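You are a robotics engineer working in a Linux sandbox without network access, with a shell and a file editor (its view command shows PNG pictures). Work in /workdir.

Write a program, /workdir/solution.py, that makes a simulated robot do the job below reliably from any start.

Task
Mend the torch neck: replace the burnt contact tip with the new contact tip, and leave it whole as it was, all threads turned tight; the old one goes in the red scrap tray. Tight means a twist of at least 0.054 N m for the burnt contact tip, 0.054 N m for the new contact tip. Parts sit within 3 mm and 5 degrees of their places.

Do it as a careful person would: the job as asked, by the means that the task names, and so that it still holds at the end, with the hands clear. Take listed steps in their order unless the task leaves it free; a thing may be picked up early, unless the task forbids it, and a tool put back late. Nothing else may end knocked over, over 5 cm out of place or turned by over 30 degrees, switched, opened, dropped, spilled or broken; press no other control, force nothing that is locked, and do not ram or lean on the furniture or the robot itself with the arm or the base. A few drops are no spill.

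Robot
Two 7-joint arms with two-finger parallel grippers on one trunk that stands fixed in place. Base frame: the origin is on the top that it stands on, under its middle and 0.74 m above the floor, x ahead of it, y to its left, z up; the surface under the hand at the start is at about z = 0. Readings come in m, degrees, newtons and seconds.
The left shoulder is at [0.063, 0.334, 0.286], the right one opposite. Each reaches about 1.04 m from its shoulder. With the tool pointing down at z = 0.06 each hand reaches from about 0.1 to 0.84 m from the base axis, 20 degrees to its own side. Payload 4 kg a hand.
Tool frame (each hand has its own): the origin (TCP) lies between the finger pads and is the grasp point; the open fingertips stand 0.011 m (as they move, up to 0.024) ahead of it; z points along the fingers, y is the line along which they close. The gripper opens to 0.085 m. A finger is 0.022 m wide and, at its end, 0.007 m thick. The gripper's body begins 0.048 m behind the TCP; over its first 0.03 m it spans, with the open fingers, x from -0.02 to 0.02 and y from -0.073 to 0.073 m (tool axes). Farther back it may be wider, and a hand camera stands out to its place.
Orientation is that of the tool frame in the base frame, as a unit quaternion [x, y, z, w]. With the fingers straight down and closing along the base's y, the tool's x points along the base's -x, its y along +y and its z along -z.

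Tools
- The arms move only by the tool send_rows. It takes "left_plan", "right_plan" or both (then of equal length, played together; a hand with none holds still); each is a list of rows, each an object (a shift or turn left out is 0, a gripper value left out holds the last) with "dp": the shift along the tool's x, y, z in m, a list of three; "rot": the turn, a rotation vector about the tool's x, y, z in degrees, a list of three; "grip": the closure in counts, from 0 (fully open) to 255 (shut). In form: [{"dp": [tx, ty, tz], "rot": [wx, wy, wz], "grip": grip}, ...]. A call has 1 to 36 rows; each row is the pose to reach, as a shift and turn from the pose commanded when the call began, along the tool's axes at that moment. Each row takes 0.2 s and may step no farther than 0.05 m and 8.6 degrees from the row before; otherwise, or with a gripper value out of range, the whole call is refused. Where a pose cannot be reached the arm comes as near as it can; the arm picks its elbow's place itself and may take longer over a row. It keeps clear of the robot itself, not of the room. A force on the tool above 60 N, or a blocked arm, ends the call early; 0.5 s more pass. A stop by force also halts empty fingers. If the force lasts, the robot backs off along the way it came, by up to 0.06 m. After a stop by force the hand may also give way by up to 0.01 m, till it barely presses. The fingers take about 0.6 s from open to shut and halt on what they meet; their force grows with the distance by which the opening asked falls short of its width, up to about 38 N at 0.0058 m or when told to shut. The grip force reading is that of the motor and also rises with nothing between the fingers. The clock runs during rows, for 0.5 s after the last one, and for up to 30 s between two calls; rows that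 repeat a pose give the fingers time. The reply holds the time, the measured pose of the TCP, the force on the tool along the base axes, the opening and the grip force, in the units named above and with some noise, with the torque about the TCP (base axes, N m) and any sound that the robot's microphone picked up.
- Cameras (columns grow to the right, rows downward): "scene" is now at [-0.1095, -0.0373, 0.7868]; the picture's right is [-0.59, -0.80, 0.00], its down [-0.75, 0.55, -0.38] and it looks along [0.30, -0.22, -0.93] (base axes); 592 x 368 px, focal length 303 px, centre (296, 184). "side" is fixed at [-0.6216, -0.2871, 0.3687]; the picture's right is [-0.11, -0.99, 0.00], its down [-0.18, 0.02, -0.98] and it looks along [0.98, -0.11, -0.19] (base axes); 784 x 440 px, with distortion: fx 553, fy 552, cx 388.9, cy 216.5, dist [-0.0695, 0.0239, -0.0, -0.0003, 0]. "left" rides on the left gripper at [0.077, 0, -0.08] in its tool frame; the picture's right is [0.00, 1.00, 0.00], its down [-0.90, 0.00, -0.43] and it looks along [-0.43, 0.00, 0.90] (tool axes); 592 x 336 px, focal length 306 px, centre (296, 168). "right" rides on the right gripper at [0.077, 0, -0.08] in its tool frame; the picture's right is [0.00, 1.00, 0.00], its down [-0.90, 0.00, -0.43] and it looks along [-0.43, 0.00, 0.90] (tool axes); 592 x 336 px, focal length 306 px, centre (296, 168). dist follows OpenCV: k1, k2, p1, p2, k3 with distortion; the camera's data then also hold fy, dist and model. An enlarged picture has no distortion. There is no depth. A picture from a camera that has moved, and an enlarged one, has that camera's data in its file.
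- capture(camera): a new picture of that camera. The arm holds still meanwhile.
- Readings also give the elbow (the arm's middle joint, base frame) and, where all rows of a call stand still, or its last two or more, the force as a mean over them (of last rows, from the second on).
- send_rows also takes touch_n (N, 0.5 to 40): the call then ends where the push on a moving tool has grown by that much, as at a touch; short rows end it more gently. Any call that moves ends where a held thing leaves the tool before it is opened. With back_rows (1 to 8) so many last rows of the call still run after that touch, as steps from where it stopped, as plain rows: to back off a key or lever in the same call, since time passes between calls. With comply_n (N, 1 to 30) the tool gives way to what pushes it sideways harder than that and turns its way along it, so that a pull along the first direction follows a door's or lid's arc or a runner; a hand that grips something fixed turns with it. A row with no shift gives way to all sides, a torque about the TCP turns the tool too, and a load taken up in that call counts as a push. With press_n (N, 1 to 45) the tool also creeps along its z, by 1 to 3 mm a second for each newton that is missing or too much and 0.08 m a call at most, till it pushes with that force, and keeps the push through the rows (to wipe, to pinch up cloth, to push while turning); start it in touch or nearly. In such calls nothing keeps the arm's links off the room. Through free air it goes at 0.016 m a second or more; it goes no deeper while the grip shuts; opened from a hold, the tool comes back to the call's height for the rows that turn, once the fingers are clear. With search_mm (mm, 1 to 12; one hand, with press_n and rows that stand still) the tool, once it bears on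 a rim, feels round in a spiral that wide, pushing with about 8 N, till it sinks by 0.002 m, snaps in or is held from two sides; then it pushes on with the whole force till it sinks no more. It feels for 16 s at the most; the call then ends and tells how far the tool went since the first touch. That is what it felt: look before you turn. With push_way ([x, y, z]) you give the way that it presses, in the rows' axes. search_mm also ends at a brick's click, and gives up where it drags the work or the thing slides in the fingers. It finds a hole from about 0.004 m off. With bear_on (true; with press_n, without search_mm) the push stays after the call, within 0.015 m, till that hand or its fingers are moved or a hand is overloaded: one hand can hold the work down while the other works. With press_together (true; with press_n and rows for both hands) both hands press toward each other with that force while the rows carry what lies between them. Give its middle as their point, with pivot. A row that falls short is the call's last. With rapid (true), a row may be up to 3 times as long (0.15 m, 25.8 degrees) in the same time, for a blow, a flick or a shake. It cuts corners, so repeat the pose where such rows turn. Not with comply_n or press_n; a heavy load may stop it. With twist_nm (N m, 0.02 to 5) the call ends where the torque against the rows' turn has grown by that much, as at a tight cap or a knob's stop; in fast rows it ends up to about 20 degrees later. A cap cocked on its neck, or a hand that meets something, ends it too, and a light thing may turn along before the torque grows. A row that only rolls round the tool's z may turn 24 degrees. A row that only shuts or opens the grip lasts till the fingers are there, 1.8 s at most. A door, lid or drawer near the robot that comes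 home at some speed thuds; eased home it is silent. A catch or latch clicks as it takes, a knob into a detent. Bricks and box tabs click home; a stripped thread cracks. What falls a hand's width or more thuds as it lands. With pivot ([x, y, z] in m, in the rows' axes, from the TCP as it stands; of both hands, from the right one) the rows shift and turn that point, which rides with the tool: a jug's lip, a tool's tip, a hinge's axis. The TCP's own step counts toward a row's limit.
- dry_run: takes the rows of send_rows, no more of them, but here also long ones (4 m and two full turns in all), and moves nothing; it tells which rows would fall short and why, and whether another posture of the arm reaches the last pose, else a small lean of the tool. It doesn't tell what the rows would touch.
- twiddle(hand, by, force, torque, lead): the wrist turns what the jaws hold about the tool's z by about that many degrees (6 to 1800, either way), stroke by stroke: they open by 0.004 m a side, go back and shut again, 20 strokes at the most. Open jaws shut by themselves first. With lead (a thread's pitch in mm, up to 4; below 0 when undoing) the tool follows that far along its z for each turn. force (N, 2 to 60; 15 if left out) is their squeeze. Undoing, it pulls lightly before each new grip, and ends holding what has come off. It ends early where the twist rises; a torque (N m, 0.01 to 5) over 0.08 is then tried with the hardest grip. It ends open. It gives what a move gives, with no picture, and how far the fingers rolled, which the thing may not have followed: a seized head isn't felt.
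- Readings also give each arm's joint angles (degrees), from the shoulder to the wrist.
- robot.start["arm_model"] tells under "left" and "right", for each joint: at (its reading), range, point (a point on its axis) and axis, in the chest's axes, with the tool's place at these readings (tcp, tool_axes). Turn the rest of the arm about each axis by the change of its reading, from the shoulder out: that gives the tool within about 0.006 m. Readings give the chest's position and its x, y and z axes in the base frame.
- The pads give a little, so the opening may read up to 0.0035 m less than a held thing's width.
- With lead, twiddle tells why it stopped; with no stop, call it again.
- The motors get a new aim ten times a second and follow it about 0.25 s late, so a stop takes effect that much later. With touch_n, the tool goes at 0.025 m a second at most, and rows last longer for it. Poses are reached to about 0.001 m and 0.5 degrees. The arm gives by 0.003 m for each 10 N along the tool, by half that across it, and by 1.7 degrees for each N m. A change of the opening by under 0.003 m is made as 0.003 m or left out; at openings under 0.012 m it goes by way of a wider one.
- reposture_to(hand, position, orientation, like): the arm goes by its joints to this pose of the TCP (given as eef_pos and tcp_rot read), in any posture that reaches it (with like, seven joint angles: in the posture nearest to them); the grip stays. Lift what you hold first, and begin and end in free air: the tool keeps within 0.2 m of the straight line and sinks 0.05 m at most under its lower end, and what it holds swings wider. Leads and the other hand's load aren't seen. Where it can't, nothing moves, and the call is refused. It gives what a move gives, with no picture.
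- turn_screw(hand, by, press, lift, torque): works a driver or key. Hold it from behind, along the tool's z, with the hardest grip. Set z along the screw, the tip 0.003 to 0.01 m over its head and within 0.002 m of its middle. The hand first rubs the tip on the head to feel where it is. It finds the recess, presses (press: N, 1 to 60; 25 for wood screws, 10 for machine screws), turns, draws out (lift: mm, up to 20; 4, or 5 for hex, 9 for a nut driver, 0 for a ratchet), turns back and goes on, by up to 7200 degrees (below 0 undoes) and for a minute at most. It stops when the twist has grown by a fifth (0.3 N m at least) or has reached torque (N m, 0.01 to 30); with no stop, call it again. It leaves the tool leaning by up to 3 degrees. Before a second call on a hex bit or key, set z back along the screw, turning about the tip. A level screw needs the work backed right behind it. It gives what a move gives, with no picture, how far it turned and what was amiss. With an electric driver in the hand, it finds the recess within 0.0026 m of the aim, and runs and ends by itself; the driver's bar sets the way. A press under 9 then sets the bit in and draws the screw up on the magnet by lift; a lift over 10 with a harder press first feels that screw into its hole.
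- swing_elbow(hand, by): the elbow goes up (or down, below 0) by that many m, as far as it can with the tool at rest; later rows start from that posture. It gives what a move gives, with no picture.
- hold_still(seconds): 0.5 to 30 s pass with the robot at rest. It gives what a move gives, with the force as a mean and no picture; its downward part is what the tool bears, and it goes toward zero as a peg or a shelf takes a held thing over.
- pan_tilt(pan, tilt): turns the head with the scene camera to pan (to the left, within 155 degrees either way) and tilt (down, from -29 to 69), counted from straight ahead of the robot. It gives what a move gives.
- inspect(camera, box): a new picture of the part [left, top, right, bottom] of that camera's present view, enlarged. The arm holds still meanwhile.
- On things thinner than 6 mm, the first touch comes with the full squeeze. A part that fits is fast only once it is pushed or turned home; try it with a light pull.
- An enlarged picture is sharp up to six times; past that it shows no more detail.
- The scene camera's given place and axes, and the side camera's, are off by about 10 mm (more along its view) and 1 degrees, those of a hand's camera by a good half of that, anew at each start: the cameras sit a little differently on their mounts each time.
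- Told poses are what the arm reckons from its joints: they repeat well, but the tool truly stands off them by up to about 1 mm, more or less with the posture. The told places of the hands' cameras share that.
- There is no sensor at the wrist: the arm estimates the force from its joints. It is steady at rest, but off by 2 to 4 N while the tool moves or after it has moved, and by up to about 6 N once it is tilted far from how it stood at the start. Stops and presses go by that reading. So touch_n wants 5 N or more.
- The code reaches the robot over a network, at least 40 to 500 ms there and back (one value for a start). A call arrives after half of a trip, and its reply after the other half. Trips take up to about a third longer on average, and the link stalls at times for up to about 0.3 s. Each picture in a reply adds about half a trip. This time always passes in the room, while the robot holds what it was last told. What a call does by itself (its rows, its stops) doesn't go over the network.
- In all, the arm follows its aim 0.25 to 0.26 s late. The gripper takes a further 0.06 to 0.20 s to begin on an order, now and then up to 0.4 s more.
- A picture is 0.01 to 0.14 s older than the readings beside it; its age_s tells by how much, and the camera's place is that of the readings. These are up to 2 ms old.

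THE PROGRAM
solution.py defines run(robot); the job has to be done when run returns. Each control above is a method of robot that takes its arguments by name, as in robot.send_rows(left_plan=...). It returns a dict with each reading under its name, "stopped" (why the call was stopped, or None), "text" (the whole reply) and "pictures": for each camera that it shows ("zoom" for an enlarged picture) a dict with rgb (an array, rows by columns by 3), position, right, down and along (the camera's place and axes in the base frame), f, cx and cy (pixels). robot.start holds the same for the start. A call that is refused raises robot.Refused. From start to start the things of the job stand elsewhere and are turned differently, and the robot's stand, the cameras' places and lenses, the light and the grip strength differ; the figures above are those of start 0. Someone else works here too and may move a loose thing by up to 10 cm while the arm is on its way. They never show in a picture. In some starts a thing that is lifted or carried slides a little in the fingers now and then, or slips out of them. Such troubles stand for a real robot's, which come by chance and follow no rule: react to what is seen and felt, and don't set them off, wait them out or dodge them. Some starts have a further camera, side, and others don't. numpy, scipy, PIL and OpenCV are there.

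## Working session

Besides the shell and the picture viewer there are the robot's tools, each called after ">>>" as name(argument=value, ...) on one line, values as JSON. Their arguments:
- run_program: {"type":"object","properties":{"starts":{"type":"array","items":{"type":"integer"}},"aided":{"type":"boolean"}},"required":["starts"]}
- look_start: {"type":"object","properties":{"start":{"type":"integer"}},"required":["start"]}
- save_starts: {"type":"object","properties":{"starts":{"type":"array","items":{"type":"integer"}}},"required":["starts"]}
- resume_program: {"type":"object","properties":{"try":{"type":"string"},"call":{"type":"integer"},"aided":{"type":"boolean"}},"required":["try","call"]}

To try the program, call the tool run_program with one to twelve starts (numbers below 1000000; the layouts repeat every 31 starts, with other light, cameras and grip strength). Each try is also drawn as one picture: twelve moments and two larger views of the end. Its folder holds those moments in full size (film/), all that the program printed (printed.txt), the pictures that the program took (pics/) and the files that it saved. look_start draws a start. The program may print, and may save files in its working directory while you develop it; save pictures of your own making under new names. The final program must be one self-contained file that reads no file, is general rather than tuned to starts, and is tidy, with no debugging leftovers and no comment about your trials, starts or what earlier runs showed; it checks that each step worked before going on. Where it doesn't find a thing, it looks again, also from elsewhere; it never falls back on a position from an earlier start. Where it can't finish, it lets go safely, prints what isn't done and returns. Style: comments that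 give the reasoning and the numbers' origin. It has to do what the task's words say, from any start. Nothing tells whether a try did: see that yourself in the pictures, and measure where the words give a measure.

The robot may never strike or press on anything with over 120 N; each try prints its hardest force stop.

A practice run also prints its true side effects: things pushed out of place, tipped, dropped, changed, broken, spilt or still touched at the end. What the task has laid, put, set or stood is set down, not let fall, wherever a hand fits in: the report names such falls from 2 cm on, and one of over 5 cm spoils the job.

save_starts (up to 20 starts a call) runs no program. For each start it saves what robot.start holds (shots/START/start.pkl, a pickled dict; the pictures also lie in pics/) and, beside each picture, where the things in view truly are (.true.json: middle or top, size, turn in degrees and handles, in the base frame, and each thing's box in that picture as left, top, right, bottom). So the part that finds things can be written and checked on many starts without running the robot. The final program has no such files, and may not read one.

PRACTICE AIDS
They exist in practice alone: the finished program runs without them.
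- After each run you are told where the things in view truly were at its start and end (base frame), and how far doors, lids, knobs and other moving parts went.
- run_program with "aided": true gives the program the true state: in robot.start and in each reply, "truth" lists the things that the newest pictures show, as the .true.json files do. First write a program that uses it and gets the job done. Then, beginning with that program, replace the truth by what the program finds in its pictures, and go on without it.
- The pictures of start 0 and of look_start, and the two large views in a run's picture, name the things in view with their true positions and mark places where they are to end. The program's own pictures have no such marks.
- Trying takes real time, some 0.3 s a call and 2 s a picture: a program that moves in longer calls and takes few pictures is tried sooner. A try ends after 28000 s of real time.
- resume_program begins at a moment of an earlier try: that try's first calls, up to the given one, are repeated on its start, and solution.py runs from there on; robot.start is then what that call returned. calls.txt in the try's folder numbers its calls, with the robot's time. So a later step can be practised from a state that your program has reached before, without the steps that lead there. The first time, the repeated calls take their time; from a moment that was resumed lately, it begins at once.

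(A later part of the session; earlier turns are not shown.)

```bash
cd /workdir && cat src/j_job.py; cat hooks.py x2.py mk.sh ed.py
```

```text
# ---------------------------------------------------------------- the job

class Job:
    """Each step begins from what is known at the time, so that it can be begun again after a setback."""

    def __init__(self, robot):
        self.robot, self.scout = robot, Scout(robot)
        self.bench = self.scout.bench
        self.staged = []    # poses in which a part was laid out before
        # How the hand was turned when it drew a part off the neck and when it stood it on the bench.
        # Doing both alike on the way back leaves the part turned as it was.
        self.drawn_with, self.stood_with = {}, {}

    @property
    def hand(self):
        return self.scout.hand

    def find(self, part):
        """The part's pose, after a search if it has moved or was dropped."""
        if part not in self.bench.parts:
            self.scout.locate(part)
        return self.bench.parts[part]

    # ---- taking things

    def take(self, part, grips):
        """Shuts the jaws on a part with the first of these grips (tcp, tool, hold) that the arm can reach.
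        Returns the way back out."""
        bench, hand = self.bench, self.hand
        if not grips:
            raise Setback(f'found no room to grip the {part.name}')
        before = bench.parts[part]
        length = 0.04 + part.length / 2 * upright(before)
        hand.set_opening(grips[0][2].opening)
        hover, tool, tcp, hold = hand.go_to_one(
            ((tcp + hand.way_out(tcp, tool, hold.opening, length, part), tool, tcp, hold) for tcp, tool, hold in grips),
            f'take the {part.name}')
        hand.set_opening(hold.opening)

        # Someone may have moved it while the arm was on its way.
        self.scout.look_again(part)
        after = bench.parts[part]
        swing = np.eye(3) if upright(before) else turn(UP, bearing(after[1]) - bearing(before[1]))
        back, tcp, tool = swing @ (hover - tcp), after[0] + swing @ (tcp - before[0]), swing @ tool
        hand.slide(tcp + back * (1 - 0.02 / length), tool, step=0.005)
        if hand.feel(tcp, 8) > 0.003 or not hand.grasp(part, hold):
            hand.slide(hover)
            bench.forget(part)
            raise Setback(f'missed the {part.name}')
        return back

    def take_upright(self, part):
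        hold = top_hold(part)
        turns = best_turns(self.hand.chain, self.bench.solids(part, NEW_TIP, OLD_TIP, NECK), hold, (self.find(part)[0], UP))
        self.take(part, [(tcp, tool, hold) for tcp, tool in self.hand.ranked(turns, like=self.stood_with.pop(part, None))[::2]])

    def pick_up(self, part, *kinds):
        """Lifts a part off the bench: with the first kind of holds that there is room for, else any way that works."""
        bench, hand, scout = self.bench, self.hand, self.scout
        pose = self.find(part)
        if upright(pose):
            self.take_upright(part)
            hand.slide(hand.tcp + 0.015 * UP)
            return
        if bench.gap_at(pose[0], part) < 0.05:
            # In a tight place a second view, from another side, pins it down better.
            hand.look_at(pose[0], 0.2, scout.sightings[part])
            scout.look_again(part)
        pose, solids = bench.parts[part], bench.solids(part)

        def grips():
            for holds in kinds:
                yield sorted(((gap - 0.001 * rank - 0.03 * abs(tool[2, 1]), tcp, tool, hold) for rank, hold in enumerate(holds)
                              for gap, tcp, tool in best_turns(hand.chain, solids + [BENCH.grown(-0.002)], hold, pose, 0.012)
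                              if gap > 0.005), key=lambda grip: -grip[0])[:4]
            yield sorted(free_grips(hand.chain, [BENCH] + solids, part, pose),
                         key=lambda grip: 0.002 * hand.efforts([grip[1]], [grip[2]])[0] - grip[0])

        for choice in filter(None, grips()):
            with contextlib.suppress(NoWay):
                back = self.take(part, [grip[1:] for grip in choice])
                hand.slide(hand.tcp + 0.7 * back)
                return
        raise NoWay(f'found no way to grip the {part.name}')

    def neck_holds(self, part, goal):
        """The slanted holds with which the hand has room to stand this part upright on the neck."""
        solids = self.bench.solids(NEW_TIP, OLD_TIP, NOZZLE, NECK)
        holds = slanted_holds(part)
        gaps = [min(best_turns(self.hand.chain, solids, hold, goal)[0][0], 0.012) for hold in holds]
        return [hold for hold, gap in zip(holds, gaps) if gap > max(gaps) - 0.002]

    def bring_to_neck(self, part, goal, height):
        """Brings a part upright to this height over its goal. A lying one is taken with the fingers aslant; where
        there is no room for that, it is first laid out in the open, if need be by way of a steeper hold."""
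        bench, hand = self.bench, self.hand
        kinds = self.neck_holds(part, goal), slanted_holds(part, (74, 82, 90, 98))
        for _ in range(4):
            if hand.part is None:
                self.pick_up(part, *kinds)
            if hand.hold.slant < 66 and hand.hold.width == part.width:
                if part is NEW_TIP:
                    self.scout.measure_hold()
                turns = best_turns(hand.chain, bench.solids(NEW_TIP, NECK), hand.hold, goal)
                turns = hand.ranked(turns, 0.004, 0.018, self.drawn_with.get(part))
                with contextlib.suppress(NoWay):
                    hand.go_to_one(((tcp + height * UP, tool, tcp) for tcp, tool in turns[::2]), 'the neck')
                    return
            try:
                self.lay_out(part, kinds[0])
            except NoWay:
                self.lay_out(part, kinds[1])
        raise Setback(f"couldn't get the right grip on the {part.name}")

    # ---- setting things down

    def lower(self, tcp, tool):
        """Lowers the held part by feel and lets go. It may have slid out by 2 cm, and so touch down early."""
        hand, part = self.hand, self.hand.part
        hand.slide(tcp + 0.028 * UP, tool)
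        if hand.feel(tcp - 0.005 * UP) > 0.029:
            raise Setback(f'something is in the way of the {part.name}')
        hand.release()
        hand.withdraw(0.075 if part is NOZZLE else 0.05, part)

    def set_down(self, options):
        """Sets the held part on the bench at the first of these tool poses that the arm can reach."""
        bench, hand, part = self.bench, self.hand, self.hand.part
        _, tool, tcp = hand.go_to_one(((tcp + 0.04 * UP, tool, tcp) for tcp, tool in options), f'put down the {part.name}')
        spot = hand.part_pose()[0] * [1, 1, 0]
        if not self.scout.is_bare(spot):
            bench.spots = bench.spots[np.linalg.norm(bench.spots - spot, axis=1) > 0.05]
            raise Setback(f'something lies where the {part.name} was to go')
        self.lower(tcp, tool)

    def resting_poses(self, spot, leans):
        """Tool poses that rest the held part on this spot; the hand leans where the arm needs it to."""
        hand = self.hand
        leans = [np.eye(3)] + [turn(level(way), lean) for lean in leans for way in range(0, 360, 30)]
        tools = np.array([lean @ pointing_down(yaw) for lean in leans for yaw in range(0, 360, 30)])
        body = np.vstack(hand.skins()[-len(hand.part.solids):]) @ tools.transpose(0, 2, 1)
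        tcps = spot - body.mean(1) * [1, 1, 0] - np.outer(body[..., 2].min(1), UP)
        gaps = room(hand.chain, self.bench.solids(), tcps + 0.002 * UP, tools, [hand.hold.opening])
        return hand.ranked(zip(gaps, tcps, tools))[::3]

    def lay_out(self, part, holds):
        """Lays the held part on the open bench so that one of these holds can take it.

        It may be rolled about its axis, and, where the hand has no room otherwise, touch down with one end first."""
        bench, hand = self.bench, self.hand
        solids, body = bench.solids() + [BENCH.grown(-0.002)], np.vstack([solid.skin(0.004) for solid in part.solids])
        tilts, spins = (grid.ravel() for grid in np.meshgrid([0, 10, 20, 30], range(-48, 49, 4)))

        def options():
            for pose in itertools.islice(staging_poses(hand.chain, bench, part, holds, hand.tcp, self.staged), 60):
                frames = frame(pose[1], UP) @ Rotation.from_euler('YZ', np.column_stack([-tilts, spins]), degrees=True).as_matrix()
                middles = pose[0] * [1, 1, 0] - np.outer((frames[:, 2] @ body.T).min(1), UP)
                tcp, tool = hand.hold.at(middles, frames)
                gaps = room(hand.chain, solids, tcp, tool, [hand.hold.opening])
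                i = np.argmax(np.where(gaps > 0.006, 2000 * gaps - tilts - 40 * np.abs(tool[:, 2, 1]) - 10 * tool[:, 2, 2], -np.inf))
                if gaps[i] > 0.006:
                    self.staged.append(pose)
                    yield tcp[i], tool[i]
        self.set_down(options())
        bench.forget(part)

    def nozzle_spots(self):
        """Where the nozzle can stand: near the torch, but clear of all that the hand has yet to do there."""
        bench, goal = self.bench, NEW_TIP.standing(self.bench.clamp, TIP_LOOSE)
        busy = [goal[0], bench.parts.get(NEW_TIP, goal)[0]]
        staging = staging_poses(self.hand.chain, bench, NEW_TIP, self.neck_holds(NEW_TIP, goal), busy[-1])
        for middle, axis in itertools.islice(staging, 1):
            busy += [middle, middle + 0.05 * axis]
        spots = bench.open_spots(0.035, NOZZLE)
        worth = -np.linalg.norm(spots[:, :2] - bench.clamp[:2], axis=1)
        for point in busy:
            worth += 3 * np.minimum(np.linalg.norm(spots[:, :2] - point[:2], axis=1), 0.11)
        return distinct(spots[np.argsort(-worth)], 0.025)

    # ---- the threads

    def turn_tip(self, part, way, most, **how):
        """Turns a tip in the neck (way 1 tightens, -1 undoes) till the robot tells why it stopped, and returns
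        that and the degrees turned. Each call makes one stroke; more in one call swing the camera all round."""
        hand, hold = self.hand, top_hold(part)
        point = np.append(self.bench.clamp[:2], self.bench.parts[part][0][2] + hold.tcp[2])
        hand.set_opening(hold.opening)
        tool, span = hand.begin_turn(point + 0.045 * UP, point, 0.022, -way * np.array([150, 120, 90, 60]), part)
        if hand.feel(point, 8) > 0.003:
            raise Setback(f'the jaws met something on their way to the {part.name}')
        turned = 0
        while True:
            hand.note(self.robot.twiddle(hand=hand.side, by=-int(span), lead=way * PITCH_MM, **how))
            text = hand.reply['text']
            turned += abs(float(re.search(r'fingers rolled: (\S+)', text).group(1))) if 'stopped' in text else abs(span)
            if 'stopped' in text or turned >= most:
                return text, turned
            hand.slide(np.append(point[:2], hand.tcp[2]), tool)

    def unscrew(self, part):
        # The thread is 5 mm long, or three and a half turns; five are plenty.
        text, _ = self.turn_tip(part, -1, 1800, force=40)
        if 'come off its thread' not in text or not self.hand.grasp(part, top_hold(part)):
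            raise Setback(f"the {part.name} didn't come off")
        self.hand.slide(self.hand.tcp + 0.025 * UP, step=0.005)

    def insert(self):
        """Stands the new tip in the neck's bore, which leaves its pilot 1.2 mm of play."""
        bench, hand, scout = self.bench, self.hand, self.scout
        goal = NEW_TIP.standing(bench.clamp, TIP_LOOSE)[0]
        self.bring_to_neck(NEW_TIP, (goal, UP), 0.03)
        axes = frame(UP, (hand.tool @ hand.hold.tool.T)[:, 0])

        def aim(point, height):
            tcp, tool = hand.hold.at(point, axes)
            if angle_between(tool[:, 2], hand.tool[:, 2]) > 8:
                raise Setback('the new tip has swung round in the fingers')
            hand.slide(tcp + height * UP, tool, step=0.003)
            return tcp

        scout.measure_hold()
        aim(goal, 0.014)
        sight = unit((goal - hand.tcp - hand.tool @ CAMERA_PLACE) * [1, 1, 0])
        goal = goal + scout.neck_offset(sight)
        scout.measure_hold()
        # The camera is least sure along its line of sight, so a tip that lands on the rim is tried nearer and farther.
        for miss in (0, 0.002, -0.002, 0.004, -0.004):
            hand.feel(aim(goal + miss * sight, 0.007) - 0.003 * UP, 5)
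            scout.measure_hold()
            if hand.part_pose()[0][2] < goal[2] + 0.0015:
                hand.release()
                hand.slide(hand.tcp + 0.04 * UP)
                return
            hand.slide(hand.tcp + 0.01 * UP)
        raise Setback("the new tip didn't find the bore")

    # ---- the steps

    def get_ready(self):
        """The new tip and the tray are found before anything is taken apart."""
        self.find(NEW_TIP)
        if self.bench.tray is None:
            self.scout.locate_tray()

    def take_off_nozzle(self):
        bench, hand = self.bench, self.hand
        if hand.part is None and not bench.over_neck(self.find(NOZZLE)):
            return
        spots = self.nozzle_spots()
        if hand.part is None:
            self.take_upright(NOZZLE)
            self.drawn_with[NOZZLE] = hand.tool
            # It leaves its seat at about 8 N. It must then clear the tip even if it has slid by 2 cm.
            hand.slide(hand.tcp + 0.012 * UP, step=0.004)
            hand.slide(hand.tcp + (TIP_SEAT + OLD_TIP.length - NOZZLE_SEAT + 0.016) * UP)
        self.set_down(option for least in (0.012, 0.006) for spot in spots for option in hand.ranked(
            best_turns(hand.chain, bench.solids(), hand.hold, NOZZLE.standing(spot)), least)[:3:2])
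        self.stood_with[NOZZLE] = hand.tool
        self.scout.look_again(NOZZLE)

    def scrap_old_tip(self):
        bench, hand, scout = self.bench, self.hand, self.scout
        if hand.part is None:
            if bench.over_neck(self.find(OLD_TIP)):
                self.unscrew(OLD_TIP)
            elif bench.tray is not None and bench.in_tray(bench.parts[OLD_TIP][0]):
                return
            else:
                self.pick_up(OLD_TIP)
        expected = bench.tray
        options = self.resting_poses(np.append(expected[:2], TRAY_FLOOR), (12, 24, 36, 48))
        _, tool, tcp = hand.go_to_one(((tcp + 0.06 * UP, tool, tcp) for tcp, tool in options), 'the scrap tray')
        seen = find_tray([hand.overview()])
        if seen is None:
            scout.locate_tray(expected)
        else:
            bench.tray = seen
        if seen is None or np.linalg.norm(seen[:2] - expected[:2]) > 0.015:
            raise Setback("the scrap tray isn't where it was")
        self.lower(tcp + (seen - expected) * [1, 1, 0], tool)
        if not scout.tray_holds(OLD_TIP):
            bench.forget(OLD_TIP)
            raise Setback("the burnt tip doesn't show in the tray")

    def fit_new_tip(self):
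        bench, hand, scout = self.bench, self.hand, self.scout
        if hand.part is None:
            scout.locate(NEW_TIP)
        if hand.part or not bench.over_neck(bench.parts[NEW_TIP]):
            self.insert()
            if scout.rise_on_neck(NEW_TIP, bench.parts[NEW_TIP]) is None:
                raise Setback("the new tip doesn't stand in the neck")
        # 0.1 N m is nearly twice what counts as tight, and a little short of where the pads slip.
        text, _ = self.turn_tip(NEW_TIP, 1, 1500, force=20, torque=0.1)
        hand.withdraw(0.045, NEW_TIP)
        rise = scout.rise_on_neck(NEW_TIP, bench.parts[NEW_TIP])
        if rise is None or 'rose to the torque' not in text:
            raise Setback("the new tip didn't come tight")
        if rise > (TIP_LOOSE - TIP_SEAT) / 2:
            self.unscrew(NEW_TIP)
            raise Setback('the new tip jammed above its seat')

    def refit_nozzle(self):
        bench, hand = self.bench, self.hand
        seat = NOZZLE.standing(bench.clamp, NOZZLE_SEAT)
        if hand.part or not bench.over_neck(self.find(NOZZLE)):
            self.bring_to_neck(NOZZLE, seat, TIP_SEAT + NEW_TIP.length - NOZZLE_SEAT + 0.028)
            tcp, tool = hand.hold.at(seat[0], frame(UP, (hand.tool @ hand.hold.tool.T)[:, 0]))
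            hand.slide(tcp + 0.09 * UP, tool, step=0.005)
            if hand.feel(tcp, 8) > 0.025:
                # It has caught on the tip's collar or on the diffuser.
                hand.send([{}] * 2, press_n=8, search_mm=4, push_way=list(-UP @ hand.tool))
                if hand.feel(np.append(hand.tcp[:2], tcp[2]), 8) > 0.025:
                    hand.slide(tcp + 0.1 * UP)
                    raise Setback("the nozzle didn't go over the diffuser")
            if hand.hold.slant > 20:
                hand.release()
                hand.withdraw(0.075, NOZZLE)
        if hand.part is None:
            self.take_upright(NOZZLE)
        # The push fit snaps home at about 15 N.
        hand.slide(hand.tcp - 0.03 * UP, step=0.0015, touch_n=25)
        hand.release()
        hand.withdraw(0.075, NOZZLE)
        rise = self.scout.rise_on_neck(NOZZLE, bench.parts[NOZZLE])
        if rise is None or rise > 0.002:
            raise Setback("the nozzle isn't home")

    # ---- seeing it through

    def back_off(self):
        """After a setback, empty jaws let go of whatever they have shut on, and the hand gets some room."""
        hand = self.hand
        if hand is None:
            return
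        hand.rest()
        if hand.part is None and hand.width < 0.04:
            hand.set_opening(max(hand.width + 0.008, 0.026))
        if clearance([BENCH] + self.bench.solids(), hand.skins(), hand.tcp[None], hand.tool[None], 0.02)[0] < 0.01:
            hand.withdraw(0.045)

    def attempt(self, step, tries=6):
        """Whether a step worked in the end. A picture with nothing usable in it can make a fit's algebra fail."""
        for again in range(tries):
            try:
                if again:
                    self.back_off()
                step()
                return True
            except (Setback, self.robot.Refused, ValueError) as trouble:
                print('Setback:', trouble)
        return False

    def stand_clear(self):
        """Sets down what the hand may still hold, and lifts it clear of the work."""
        bench, hand = self.bench, self.hand
        if hand.part:
            spots = by_distance(bench.open_spots(0.04), hand.tcp)
            self.set_down(pose for spot in distinct(spots, 0.04) for pose in self.resting_poses(spot, ())[:2])
        hand.go(np.append(hand.tcp[:2], max(hand.tcp[2], 0.27)), hand.tool)

    def do(self):
        steps = [(self.scout.survey, 'find the torch'),
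                 (self.scout.calibrate, 'measure the torch'),
                 (self.get_ready, 'find the new tip and the scrap tray'),
                 (self.take_off_nozzle, 'take off the nozzle'),
                 (self.scrap_old_tip, 'put the burnt tip in the scrap tray'),
                 (self.fit_new_tip, 'screw the new tip in tight'),
                 (self.refit_nozzle, 'put the nozzle back on')]
        while steps and self.attempt(steps[0][0]):
            steps.pop(0)
        if self.hand:
            self.attempt(self.stand_clear, 3)
        print('Not done: ' + '; '.join(name for _, name in steps) if steps else 'The torch neck is mended.')


def run(robot):
    Job(robot).do()


# ======================= dev hooks
import time as _time, traceback as _tb, pickle as _pk
np.set_printoptions(precision=4, suppress=True, linewidth=220)
_log = open('log.txt', 'w'); _print = print
def log(*a): _print(*a, file=_log, flush=True)
def print(*a): _print(*a); log(*a)
def to_course(tcp, tool):
    hinge = np.cross(-UP, tool[:, 2])
    lean = hinge / (np.linalg.norm(hinge) + 1e-12) * np.arccos(np.clip(-tool[2, 2], -1, 1))
    return np.array([*tcp, *lean[:2], np.radians(bearing(Rotation.from_rotvec(-lean).apply(tool[:, 0])))])
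class _Spy:
    def __init__(s, robot):
        s.robot, s.start, s.Refused, s.truth, s.n, s.t = robot, robot.start, robot.Refused, {}, 0, 0; s.refused = 0
        s.truth.update({t['name']: t for t in robot.start.get('truth', [])})
    def __getattr__(s, name):
        def call(**kw):
            try: r = getattr(s.robot, name)(**kw)
            except s.Refused as e: log('  REFUSED', name, str(e)[:100], np.round(kw.get('position', 0), 3), np.round(kw.get('like', 0))); s.refused += 1; raise
            s.n += 1; s.t = r.get('time_s', s.t)
            s.truth.update({t['name']: t for t in r.get('truth', [])})
            extra = [l.replace("(left hand): the force on the tool changed by as much as was asked; the commanded pose now lies on the row's line, as far along as the tool got", 'TOUCH')
                     for l in r['text'].split('\n') if not l.startswith(('left_', 'right_', 'chest', 'head', 'time_s', 'left joints allow', 'right joints allow'))]
            opts = {k: v for k, v in kw.items() if not k.endswith('_plan') and k not in ('hand', 'lead', 'push_way')}
            if name in ('send_rows', 'twiddle', 'swing_elbow', 'reposture_to'):
                R = Rotation.from_quat(r['left_tcp_rot']).as_matrix(); c = to_course(np.array(r['left_eef_pos']), R)
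                log(f"  [{s.n}] {s.t:.0f}s {name[:5]}", len(kw.get('left_plan', [])), opts if opts and name != 'reposture_to' else '', c[:3], np.degrees(c[3:]).round(1), 'w', r['left_gripper_width'], 'F', r['left_ft_force'], 'q', np.round(r['left_joint angles']).astype(int), *extra)
                odd = [e for e in extra if not any(k in e for k in ('TOUCH', 'fingers rolled', 'strokes', 'heard: pop', 'heard: snap', 'come off', 'rose to'))]
                if odd: print(f'![{s.n}]', *[o[:140] for o in odd])
            elif name == 'dry_run':
                if 'every row' not in r['text']: log(f"  [{s.n}] dry", re.sub(r'row [\d, ]+', '', ' '.join(extra))[:260])
            elif name in ('capture', 'inspect'): log(f"  [{s.n}] {name}", kw['camera'])
            elif extra: log(f'  [{s.n}] {name}', *extra)
            return r
        return call
_TRUE = {'new contact tip': 'new contact tip', 'burnt contact tip': 'burnt contact tip', 'nozzle': 'torch nozzle'}
def _wrap(cls, name):
    f = getattr(cls, name)
    def g(self, *a, **k):
        t0 = _time.process_time()
        if name != 'go': log('>', name, *[x.name for x in a if isinstance(x, Part)])
        try: r = f(self, *a, **k)
        except ValueError: log(_tb.format_exc()); raise
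        if name == 'turn_tip': _notes.append(f'turn {r[1]:.0f}')
        if name == 'rise_on_neck': _notes.append(f'rise {a[0].name[:3]} {r if r is None else round(r * 1e3, 1)}')
        if name == 'neck_offset': _notes.append(f'neck {(r * 1e3).round(1)}')
        if name == 'lay_out': _notes.append('laid')
        if name == 'calibrate': log('   bench', *[(k, getattr(self.bench, k)) for k in ('clamp', 'leaflet', 'holder', 'tray')], len(self.bench.spots))
        if name == 'calibrate' and _spy.truth:
            T, b = _spy.truth, self.bench
            if 'leaflet' in T:
                L = T['leaflet']; true = np.array([*(np.array(L['centre']) - .0965 * level(L['yaw'] + 90))[:2], L['yaw']])
                _notes.append('leaf None' if b.leaflet is None else f'leaf {((b.leaflet - true)[:2] * 1e3).round()} {(b.leaflet[2] - true[2] + 180) % 360 - 180:.1f}')
            if 'scrap' in T: _notes.append('tray None' if b.tray is None else f"tray {((b.tray[:2] - T['scrap']['top'][:2]) * 1e3).round()}")
            _notes.append('holder None' if b.holder is None else f'holder {((b.holder[:2] - place(np.array([.16, .02, 0]), [*T["torch nozzle"]["centre"][:2], T["torch nozzle"]["yaw"]])[:2]) * 1e3).round()}')
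        if _time.process_time() - t0 > 1.5 and name in ('go', 'look_at', 'nozzle_spots', 'pick_up') or r is False or name in ('rise_on_neck', 'neck_offset', 'is_bare'):
            log('<', name, round(_time.process_time() - t0, 1), r if isinstance(r, (bool, float, np.bool_, np.ndarray)) else '')
        return r
    setattr(cls, name, g)
_notes = []
for _c in (Job, Scout):
    for _n in [n for n in vars(_c) if callable(getattr(_c, n)) and n not in ('__init__', 'arm_solids', 'scene_view', 'candidates', 'look_round', 'close_up', 'find', 'neck_holds', 'attempt', 'do', 'resting_poses')]: _wrap(_c, _n)
_wrap(Hand, 'go'); _wrap(Hand, 'look_at')
_fit_part = fit_part
def fit_part(views, part, pose, shift, lean, *a):
    r = _fit_part(views, part, pose, shift, lean, *a)
    if lean != 10:
        T = _spy.truth.get(_TRUE.get(part.name), {})
        log('   fit', part.name[:6], len(views), r[0][0], 'tilt', round(angle_between(r[0][1], UP), 1), 'to', round(bearing(r[0][1])), 'sup', round(r[1], 2), 'moved', ((r[0][0] - pose[0]) * 1e3).round(1), 'TRUE', T.get('centre'), T.get('tilt'))
    return r
_calibrate = fit_camera_and_clamp
def fit_camera_and_clamp(*a):
    r = _calibrate(*a); log('   cal', r[0][:3] * 1e3, np.degrees(r[0][3:]), r[1], r[2]); return r
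_views = []
_view = Hand.view
def _v(self, picture, calibrated):
    v = _view(self, picture, calibrated)
    _views.append(dict(n=_spy.n, picture={k: (cv2.imencode('.png', x)[1] if k == 'rgb' else x) for k, x in picture.items()}, tcp=self.tcp, width=self.width, error=self.camera_error, tint=self.tint, truth=dict(_spy.truth)))
    return v
Hand.view = _v
_run = run
def run(robot):
    global _spy
    _spy = _Spy(robot)
    try: _run(_spy)
    except Exception: print(_tb.format_exc()[-700:])
    _pk.dump(_views, open('views.pkl', 'wb'))
    print('END', _spy.t, 's', _spy.n, 'calls', _spy.refused, 'refused; cpu', round(_time.process_time()), '|', *_notes)

# ---- dev only: let things fall at random moments
_swing = Hand.swing; _plan = {}
def swing(self, joints, tcp, tool):
    if not _plan:
        rng = _plan['rng'] = np.random.default_rng(int(abs(sum(self.robot.start['pictures']['scene']['position'])) * 1e7))
        _plan.update({NOZZLE: int(rng.choice([0, 1, 2, 3, 4, 5])), OLD_TIP: int(rng.choice([0, 0, 1, 2, 9])), NEW_TIP: int(rng.choice([0, 1, 2, 3, 4, 5]))})
    if self.part:
        _plan[self.part] -= 1
        if _plan[self.part] == -1:
            share = _plan['rng'].uniform(0.1, 0.9); q = self.joints + share * (joints - self.joints); p, R, _, _ = self.chain.forward(q)
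            _swing(self, q, p[0], R[0]); where = self.part_pose()[0]; print('DROP', self.part.name, where.round(3))
            self.robot.send_rows(left_plan=[{'grip': int(255 * (1 - (self.width + .008) / .085))}]); self.moved(self.robot.send_rows(left_plan=[{'grip': 255}]))
    return _swing(self, joints, tcp, tool)
Hand.swing = swing
cat src/*.py > final.py; if [ "$1" = final ]; then cp final.py solution.py; else cat final.py hooks.py $1 > solution.py; fi; python3 -c "import solution"
def sub(path, *pairs):
    s=open(path).read()
    for a,b in pairs:
        assert s.count(a)==1,(path,s.count(a),a)
        s=s.replace(a,b)
    open(path,'w').write(s)
def between(path,a,b,new):
    s=open(path).read(); i=s.index(a); j=s.index(b,i) if b else len(s); open(path,'w').write(s[:i]+new+s[j:])
```

```bash
cd /workdir && ls runs | tail -15 && cat runs/030_start73/printed.txt | head -40 && grep -n "DROP\|Setback" runs/030_start7[3789]/log.txt runs/030_start80/log.txt | head -60
```

```text
029_start66
029_start67
029_start68
029_start69
029_start70
029_start71
029_start72
030_start73
030_start74
030_start75
030_start77
030_start78
030_start79
030_start80
030_start81
DROP nozzle [ 0.124 -0.179  0.208]
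![46] heard: thud, thud, thud
Setback: the nozzle slipped out of the fingers
DROP burnt contact tip [0.18  0.175 0.094]
Setback: the burnt contact tip slipped out of the fingers
The torch neck is mended.
END 530.8 s 230 calls 0 refused; cpu 24 | leaf [ 7. -1.] -0.2 tray [-2.  1.] holder [-0. -0.] turn 1200 neck [-0.1  0.6 -0. ] rise new 6.0 turn 1071 rise new 2.0 rise noz 0.8
runs/030_start73/log.txt:53:DROP nozzle [ 0.124 -0.179  0.208]
runs/030_start73/log.txt:57:Setback: the nozzle slipped out of the fingers
runs/030_start73/log.txt:137:DROP burnt contact tip [0.18  0.175 0.094]
runs/030_start73/log.txt:140:Setback: the burnt contact tip slipped out of the fingers
runs/030_start77/log.txt:51:DROP nozzle [ 0.131 -0.154  0.218]
runs/030_start77/log.txt:55:Setback: the nozzle slipped out of the fingers
runs/030_start77/log.txt:102:DROP burnt contact tip [ 0.036 -0.162  0.175]
runs/030_start77/log.txt:106:Setback: the burnt contact tip slipped out of the fingers
runs/030_start77/log.txt:194:Setback: the burnt contact tip is no longer where it was
runs/030_start77/log.txt:332:Setback: found no way to grip the burnt contact tip
runs/030_start77/log.txt:337:Setback: found no way to grip the burnt contact tip
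runs/030_start77/log.txt:341:Setback: found no way to grip the burnt contact tip
runs/030_start77/log.txt:345:Setback: found no way to grip the burnt contact tip
runs/030_start78/log.txt:67:DROP nozzle [ 0.194 -0.186  0.139]
runs/030_start78/log.txt:71:Setback: the nozzle slipped out of the fingers
runs/030_start78/log.txt:110:DROP burnt contact tip [ 0.208 -0.205  0.155]
runs/030_start78/log.txt:114:Setback: the burnt contact tip slipped out of the fingers
runs/030_start78/log.txt:219:Setback: found no way to grip the burnt contact tip
runs/030_start78/log.txt:227:Setback: found no way to grip the burnt contact tip
runs/030_start78/log.txt:235:Setback: found no way to grip the burnt contact tip
runs/030_start78/log.txt:243:Setback: found no way to grip the burnt contact tip
runs/030_start78/log.txt:251:Setback: found no way to grip the burnt contact tip
runs/030_start79/log.txt:151:DROP new contact tip [ 0.035 -0.099  0.05 ]
runs/030_start79/log.txt:154:Setback: the new contact tip slipped out of the fingers
runs/030_start79/log.txt:320:DROP nozzle [ 0.027 -0.166  0.269]
runs/030_start79/log.txt:324:Setback: the nozzle slipped out of the fingers
runs/030_start79/log.txt:492:Setback: didn't find the nozzle
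runs/030_start79/log.txt:706:Setback: didn't find the nozzle
runs/030_start79/log.txt:723:Setback: found no way to look at the neck
runs/030_start79/log.txt:734:Setback: the nozzle is no longer where it was
runs/030_start79/log.txt:912:Setback: found no way to grip the nozzle
runs/030_start80/log.txt:94:DROP burnt contact tip [ 0.11  -0.079  0.154]
runs/030_start80/log.txt:98:Setback: the burnt contact tip slipped out of the fingers
runs/030_start80/log.txt:215:Setback: didn't find the burnt contact tip
runs/030_start80/log.txt:336:Setback: didn't find the burnt contact tip
runs/030_start80/log.txt:362:Setback: the burnt contact tip is no longer where it was
runs/030_start80/log.txt:416:Setback: the burnt contact tip is no longer where it was
runs/030_start80/log.txt:522:Setback: didn't find the burnt contact tip
```

>>> run_program(starts=[104,105,106,108,109,110,111,112,113,114,116,117], aided=true)

```text
start 104: the program ran to its end; ended at 468 s after 185 calls; force stops 0; side effects: none; picture: runs/031_start104/film.png
truly, at the start (base frame, m): new contact tip middle [0.179, -0.048, 0.008], turned -154.0 degrees; torch nozzle middle [0.11, -0.155, 0.103], turned 90.0 degrees; scrap top [0.177, 0.196, 0.004], turned 81.0 degrees
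truly, at the end (base frame, m): new contact tip middle [0.11, -0.155, 0.119], turned 17.0 degrees; torch nozzle middle [0.11, -0.155, 0.103], turned 85.0 degrees; scrap top [0.177, 0.196, 0.004], turned 81.0 degrees; clamp bar middle [0.04, -0.61, 0.007], turned 88.0 degrees; star knob middle [0.04, -0.535, 0.016], turned 90.0 degrees; leaflet middle [-0.185, -0.105, 0.133], turned 98.0 degrees; red scrap tray middle [0.177, 0.196, 0.013], turned 81.0 degrees
The torch neck is mended.
END 467.6 s 185 calls 0 refused; cpu 10 | leaf [6. 0.] -1.2 tray [-1. -4.] holder [ 1. -0.] turn 1200 neck [ 0.1 -0.3  0. ] rise new 5.1 turn 1062 rise new 0.7 rise noz 0.9

start 105: the program ran to its end; ended at 618 s after 260 calls; force stops 0; side effects: none; picture: runs/031_start105/film.png
truly, at the start (base frame, m): new contact tip middle [0.122, -0.023, 0.009], turned 145.0 degrees; torch nozzle middle [0.11, -0.155, 0.103], turned 90.0 degrees; scrap top [0.105, 0.153, 0.004], turned 111.0 degrees
truly, at the end (base frame, m): new contact tip middle [0.11, -0.155, 0.119], turned 0.0 degrees; torch nozzle middle [0.11, -0.155, 0.103], turned 85.0 degrees; burnt contact tip middle [0.114, 0.146, 0.012], turned -146.0 degrees; scrap top [0.105, 0.153, 0.004], turned 111.0 degrees; clamp bar middle [0.04, -0.61, 0.007], turned 88.0 degrees; star knob middle [0.04, -0.535, 0.016], turned 90.0 degrees; red scrap tray middle [0.105, 0.153, 0.013], turned 111.0 degrees
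Setback: the new tip has swung round in the fingers
The torch neck is mended.
END 617.5 s 260 calls 0 refused; cpu 20 | leaf [11.  6.] 1.2 tray [-4.  5.] holder [0. 0.] turn 1200 laid neck [-0.   0.3 -0. ] neck [-0.   0.3 -0. ] rise new 5.1 turn 1098 rise new 0.5 rise noz 0.3

start 106: the program ran to its end; ended at 650 s after 255 calls; force stops 0; side effects: none; picture: runs/031_start106/film.png
truly, at the start (base frame, m): new contact tip middle [0.02, -0.085, 0.008], turned 150.0 degrees; torch nozzle middle [0.025, -0.18, 0.103], turned -45.0 degrees; scrap top [0.2, -0.368, 0.004], turned -55.0 degrees; leaflet middle [0.367, -0.168, 0.133], turned -60.0 degrees; red scrap tray middle [0.2, -0.368, 0.013], turned -55.0 degrees
truly, at the end (base frame, m): new contact tip middle [0.025, -0.18, 0.119], turned -21.0 degrees; torch nozzle middle [0.025, -0.18, 0.103], turned -45.0 degrees; scrap top [0.2, -0.369, 0.004], turned -55.0 degrees; red scrap tray middle [0.2, -0.369, 0.013], turned -55.0 degrees; leaflet middle [0.367, -0.168, 0.133], turned -60.0 degrees
![120] stopped (left hand): the held thing left the tool; the commanded pose is now the measured one
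Setback: the new contact tip slipped out of the fingers
The torch neck is mended.
END 649.8 s 255 calls 0 refused; cpu 26 | leaf [-2. -0.] -0.4 tray [ 6. -6.] holder [-2.  1.] turn 1080 laid neck [-0.  -0.6  0. ] rise new 3.9 turn 1048 rise new 0.6 rise noz -0.1

start 108: the program ran to its end; ended at 576 s after 232 calls; force stops 0; side effects: none; picture: runs/031_start108/film.png
truly, at the start (base frame, m): new contact tip middle [0.063, -0.107, 0.008], turned -127.0 degrees; torch nozzle middle [0.025, -0.18, 0.103], turned -45.0 degrees; scrap top [0.241, -0.402, 0.004], turned -67.0 degrees; leaflet middle [0.287, -0.179, 0.133], turned -46.0 degrees; red scrap tray middle [0.241, -0.402, 0.013], turned -67.0 degrees
truly, at the end (base frame, m): new contact tip middle [0.025, -0.18, 0.119], turned 4.0 degrees; torch nozzle middle [0.025, -0.18, 0.103], turned -44.0 degrees; scrap top [0.241, -0.403, 0.004], turned -67.0 degrees; leaflet middle [0.287, -0.179, 0.133], turned -46.0 degrees; red scrap tray middle [0.241, -0.403, 0.013], turned -67.0 degrees
The torch neck is mended.
END 575.7 s 232 calls 0 refused; cpu 22 | leaf [-4.  3.] -1.1 tray [ 0. -3.] holder [-3.  0.] turn 1200 laid neck [-0.1 -0.7  0. ] rise new 5.8 turn 1048 rise new 1.0 rise noz 0.9

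start 109: the program ran to its end; ended at 553 s after 232 calls; force stops 0; side effects: none; picture: runs/031_start109/film.png
truly, at the start (base frame, m): new contact tip middle [0.064, -0.204, 0.018], turned 17.0 degrees; torch nozzle middle [0.025, -0.18, 0.103], turned -45.0 degrees; burnt contact tip middle [0.025, -0.18, 0.119], turned -45.0 degrees; scrap top [0.172, -0.429, 0.004], turned -54.0 degrees; leaflet middle [0.35, -0.121, 0.133], turned -59.0 degrees; red scrap tray middle [0.172, -0.429, 0.013], turned -54.0 degrees
truly, at the end (base frame, m): gas diffuser middle [0.025, -0.18, 0.091], turned -45.0 degrees; new contact tip middle [0.025, -0.18, 0.119], turned -9.0 degrees; torch nozzle middle [0.025, -0.18, 0.103], turned -53.0 degrees; burnt contact tip middle [0.182, -0.417, 0.012], turned -32.0 degrees; scrap top [0.172, -0.43, 0.004], turned -54.0 degrees; leaflet middle [0.35, -0.121, 0.133], turned -59.0 degrees; red scrap tray middle [0.172, -0.43, 0.013], turned -54.0 degrees
The torch neck is mended.
END 553.2 s 232 calls 0 refused; cpu 20 | leaf [-3.  2.] -0.5 tray None holder [-1.  0.] turn 1080 laid neck [-0.  -0.1  0. ] rise new 4.3 turn 1048 rise new 0.0 rise noz -0.1

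start 110: the program ran to its end; ended at 641 s after 229 calls; force stops 0; side effects: none; picture: runs/031_start110/film.png
truly, at the start (base frame, m): new contact tip middle [0.022, -0.088, 0.008], turned -34.0 degrees; torch nozzle middle [0.025, -0.18, 0.103], turned -45.0 degrees; scrap top [0.267, -0.413, 0.004], turned -35.0 degrees; leaflet middle [0.298, -0.111, 0.133], turned -42.0 degrees; red scrap tray middle [0.267, -0.413, 0.013], turned -35.0 degrees
truly, at the end (base frame, m): gas diffuser middle [0.025, -0.18, 0.091], turned -45.0 degrees; new contact tip middle [0.025, -0.18, 0.119], turned -79.0 degrees; torch nozzle middle [0.025, -0.18, 0.103], turned -44.0 degrees; scrap top [0.267, -0.414, 0.004], turned -35.0 degrees; leaflet middle [0.298, -0.111, 0.133], turned -42.0 degrees; red scrap tray middle [0.267, -0.414, 0.013], turned -35.0 degrees
The torch neck is mended.
END 641.2 s 229 calls 0 refused; cpu 23 | leaf [ 0. -0.] 0.0 tray [ 5. -5.] holder [-1. -1.] turn 1080 laid neck [-0.   0.8 -0. ] rise new 5.4 turn 1041 rise new 1.0 rise noz -0.1

start 111: the program ran to its end; ended at 669 s after 271 calls; force stops 0; side effects: none; picture: runs/031_start111/film.png
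truly, at the start (base frame, m): new contact tip middle [0.084, 0.073, 0.008], turned -78.0 degrees; torch nozzle middle [0.11, -0.155, 0.103], turned 90.0 degrees; scrap top [0.014, 0.203, 0.004], turned 80.0 degrees
truly, at the end (base frame, m): gas diffuser middle [0.11, -0.155, 0.091], turned 90.0 degrees; new contact tip middle [0.124, -0.274, 0.008], turned -169.0 degrees; torch nozzle middle [0.19, -0.235, 0.039], turned 89.0 degrees; scrap top [0.014, 0.203, 0.004], turned 80.0 degrees; clamp bar middle [0.04, -0.61, 0.007], turned 88.0 degrees; star knob middle [0.04, -0.535, 0.016], turned 90.0 degrees; leaflet middle [-0.218, 0.001, 0.133], turned 78.0 degrees
Setback: the new tip jammed above its seat
Setback: the new tip has swung round in the fingers
Setback: the new tip has swung round in the fingers
Setback: the new tip has swung round in the fingers
Setback: the new tip has swung round in the fingers
![264] heard: thud
Setback: the new tip doesn't stand in the neck
Not done: screw the new tip in tight; put the nozzle back on
END 669.3 s 271 calls 0 refused; cpu 25 | leaf [ 3. -4.] 1.8 tray [-6. -1.] holder [ 1. -1.] turn 1200 laid neck [ 0.   1.8 -0. ] rise new 7.3 turn 1072 rise new 2.9 turn 1200 neck [-1.6  0.6 -0. ] neck [-1.4  0.7 -0. ] neck [-1.1  0.4 -0. ] rise new None

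start 112: the program ran to its end; ended at 599 s after 224 calls; force stops 0; side effects: none; picture: runs/031_start112/film.png
truly, at the start (base frame, m): new contact tip middle [0.179, -0.357, 0.008], turned -125.0 degrees; torch nozzle middle [0.025, -0.18, 0.103], turned -45.0 degrees; scrap top [0.291, -0.457, 0.004], turned -19.0 degrees; leaflet middle [0.361, -0.147, 0.133], turned -61.0 degrees; red scrap tray middle [0.291, -0.457, 0.013], turned -19.0 degrees
truly, at the end (base frame, m): gas diffuser middle [0.025, -0.18, 0.091], turned -45.0 degrees; new contact tip middle [0.025, -0.18, 0.119], turned 32.0 degrees; torch nozzle middle [0.025, -0.18, 0.103], turned -45.0 degrees; burnt contact tip middle [0.293, -0.437, 0.012], turned -153.0 degrees; scrap top [0.291, -0.457, 0.004], turned -19.0 degrees; leaflet middle [0.361, -0.147, 0.133], turned -61.0 degrees; red scrap tray middle [0.291, -0.457, 0.013], turned -19.0 degrees
The torch neck is mended.
END 598.9 s 224 calls 0 refused; cpu 21 | leaf [-5. -1.] -0.6 tray [ 7. -2.] holder [0. 1.] turn 1200 laid neck [ 0.1 -0.1  0. ] rise new 4.6 turn 1048 rise new 0.5 rise noz 0.0

start 113: the program ran to its end; ended at 620 s after 228 calls; force stops 0; side effects: none; picture: runs/031_start113/film.png
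truly, at the start (base frame, m): new contact tip middle [0.059, -0.223, 0.017], turned -58.0 degrees; torch nozzle middle [0.025, -0.18, 0.103], turned -45.0 degrees; scrap top [0.227, -0.389, 0.004], turned -64.0 degrees; leaflet middle [0.386, -0.068, 0.133], turned -24.0 degrees; red scrap tray middle [0.227, -0.389, 0.013], turned -64.0 degrees
truly, at the end (base frame, m): new contact tip middle [0.025, -0.18, 0.119], turned 12.0 degrees; torch nozzle middle [0.025, -0.18, 0.103], turned -45.0 degrees; burnt contact tip middle [0.23, -0.365, 0.012], turned -5.0 degrees; scrap top [0.227, -0.389, 0.004], turned -64.0 degrees; red scrap tray middle [0.227, -0.389, 0.013], turned -64.0 degrees; leaflet middle [0.386, -0.068, 0.133], turned -24.0 degrees
The torch neck is mended.
END 619.7 s 228 calls 0 refused; cpu 22 | leaf [-15.  -8.] -3.6 tray [  5. -10.] holder [-2. -1.] turn 1080 laid neck [ 0.   0.5 -0. ] rise new 4.2 turn 1048 rise new 0.3 rise noz -0.3

start 114: the program ran to its end; ended at 567 s after 236 calls; force stops 0; side effects: none; picture: runs/031_start114/film.png
truly, at the start (base frame, m): new contact tip middle [0.099, -0.264, 0.008], turned -120.0 degrees; torch nozzle middle [0.025, -0.18, 0.103], turned -45.0 degrees; scrap top [0.256, -0.426, 0.004], turned -35.0 degrees; leaflet middle [0.419, -0.147, 0.133], turned -64.0 degrees; red scrap tray middle [0.256, -0.426, 0.013], turned -35.0 degrees
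truly, at the end (base frame, m): new contact tip middle [0.025, -0.18, 0.119], turned 153.0 degrees; torch nozzle middle [0.025, -0.18, 0.103], turned -47.0 degrees; scrap top [0.256, -0.426, 0.004], turned -35.0 degrees; red scrap tray middle [0.256, -0.426, 0.013], turned -35.0 degrees; leaflet middle [0.419, -0.147, 0.133], turned -64.0 degrees
The torch neck is mended.
END 566.6 s 236 calls 0 refused; cpu 23 | leaf [-1.  3.] -0.6 tray [ 1. -1.] holder [-1.  1.] turn 1080 laid neck [ 0.3 -0.5  0. ] rise new 5.1 turn 1082 rise new 0.4 rise noz 0.1

start 116: the program ran to its end; ended at 623 s after 312 calls; force stops 0; side effects: none; picture: runs/031_start116/film.png
truly, at the start (base frame, m): new contact tip middle [0.031, -0.105, 0.011], turned 3.0 degrees; torch nozzle middle [0.025, -0.18, 0.103], turned -45.0 degrees; scrap top [0.28, -0.445, 0.004], turned -24.0 degrees; leaflet middle [0.275, -0.028, 0.133], turned -48.0 degrees; red scrap tray middle [0.28, -0.445, 0.013], turned -24.0 degrees
truly, at the end (base frame, m): gas diffuser middle [0.025, -0.18, 0.091], turned -45.0 degrees; new contact tip middle [0.025, -0.18, 0.119], turned -61.0 degrees; torch nozzle middle [0.025, -0.18, 0.103], turned -44.0 degrees; burnt contact tip middle [0.275, -0.43, 0.012], turned 26.0 degrees; scrap top [0.28, -0.445, 0.004], turned -24.0 degrees; leaflet middle [0.275, -0.028, 0.133], turned -48.0 degrees; red scrap tray middle [0.28, -0.445, 0.013], turned -24.0 degrees
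Setback: the new tip didn't find the bore
Setback: the new tip didn't find the bore
The torch neck is mended.
END 623.2 s 312 calls 0 refused; cpu 24 | leaf [-13.   6.] -3.1 tray [14. -5.] holder [0. 1.] turn 1080 laid neck [ 0.1  0.8 -0. ] neck [ 0.1  0.7 -0. ] neck [ 0.1  0.7 -0. ] rise new 5.0 turn 1048 rise new 0.3 rise noz 0.1

start 117: the program ran to its end; ended at 565 s after 218 calls; force stops 0; side effects: none; picture: runs/031_start117/film.png
truly, at the start (base frame, m): new contact tip middle [0.097, -0.1, 0.018], turned -157.0 degrees; torch nozzle middle [0.11, -0.055, 0.103], turned 90.0 degrees; scrap top [0.194, 0.092, 0.004], turned 85.0 degrees; red scrap tray middle [0.194, 0.092, 0.013], turned 85.0 degrees
truly, at the end (base frame, m): new contact tip middle [0.11, -0.055, 0.119], turned 69.0 degrees; torch nozzle middle [0.11, -0.055, 0.103], turned 85.0 degrees; burnt contact tip middle [0.179, 0.073, 0.012], turned 136.0 degrees; scrap top [0.194, 0.092, 0.004], turned 85.0 degrees; red scrap tray middle [0.194, 0.092, 0.013], turned 85.0 degrees; clamp bar middle [0.04, -0.51, 0.007], turned 88.0 degrees; leaflet middle [-0.218, 0.035, 0.133], turned 84.0 degrees; star knob middle [0.04, -0.435, 0.016], turned 90.0 degrees; leaflet middle [-0.289, -0.805, 0.133], turned 90.0 degrees; long square tube middle [0.05, -1.01, 0.015], turned 178.0 degrees
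The torch neck is mended.
END 564.4 s 218 calls 0 refused; cpu 18 | leaf [ 76. 818.] -10.2 tray [-0.  4.] holder [ 0. -1.] turn 1200 laid neck [-0.  -0.2  0. ] rise new 4.6 turn 1071 rise new 0.2 rise noz -0.0
```

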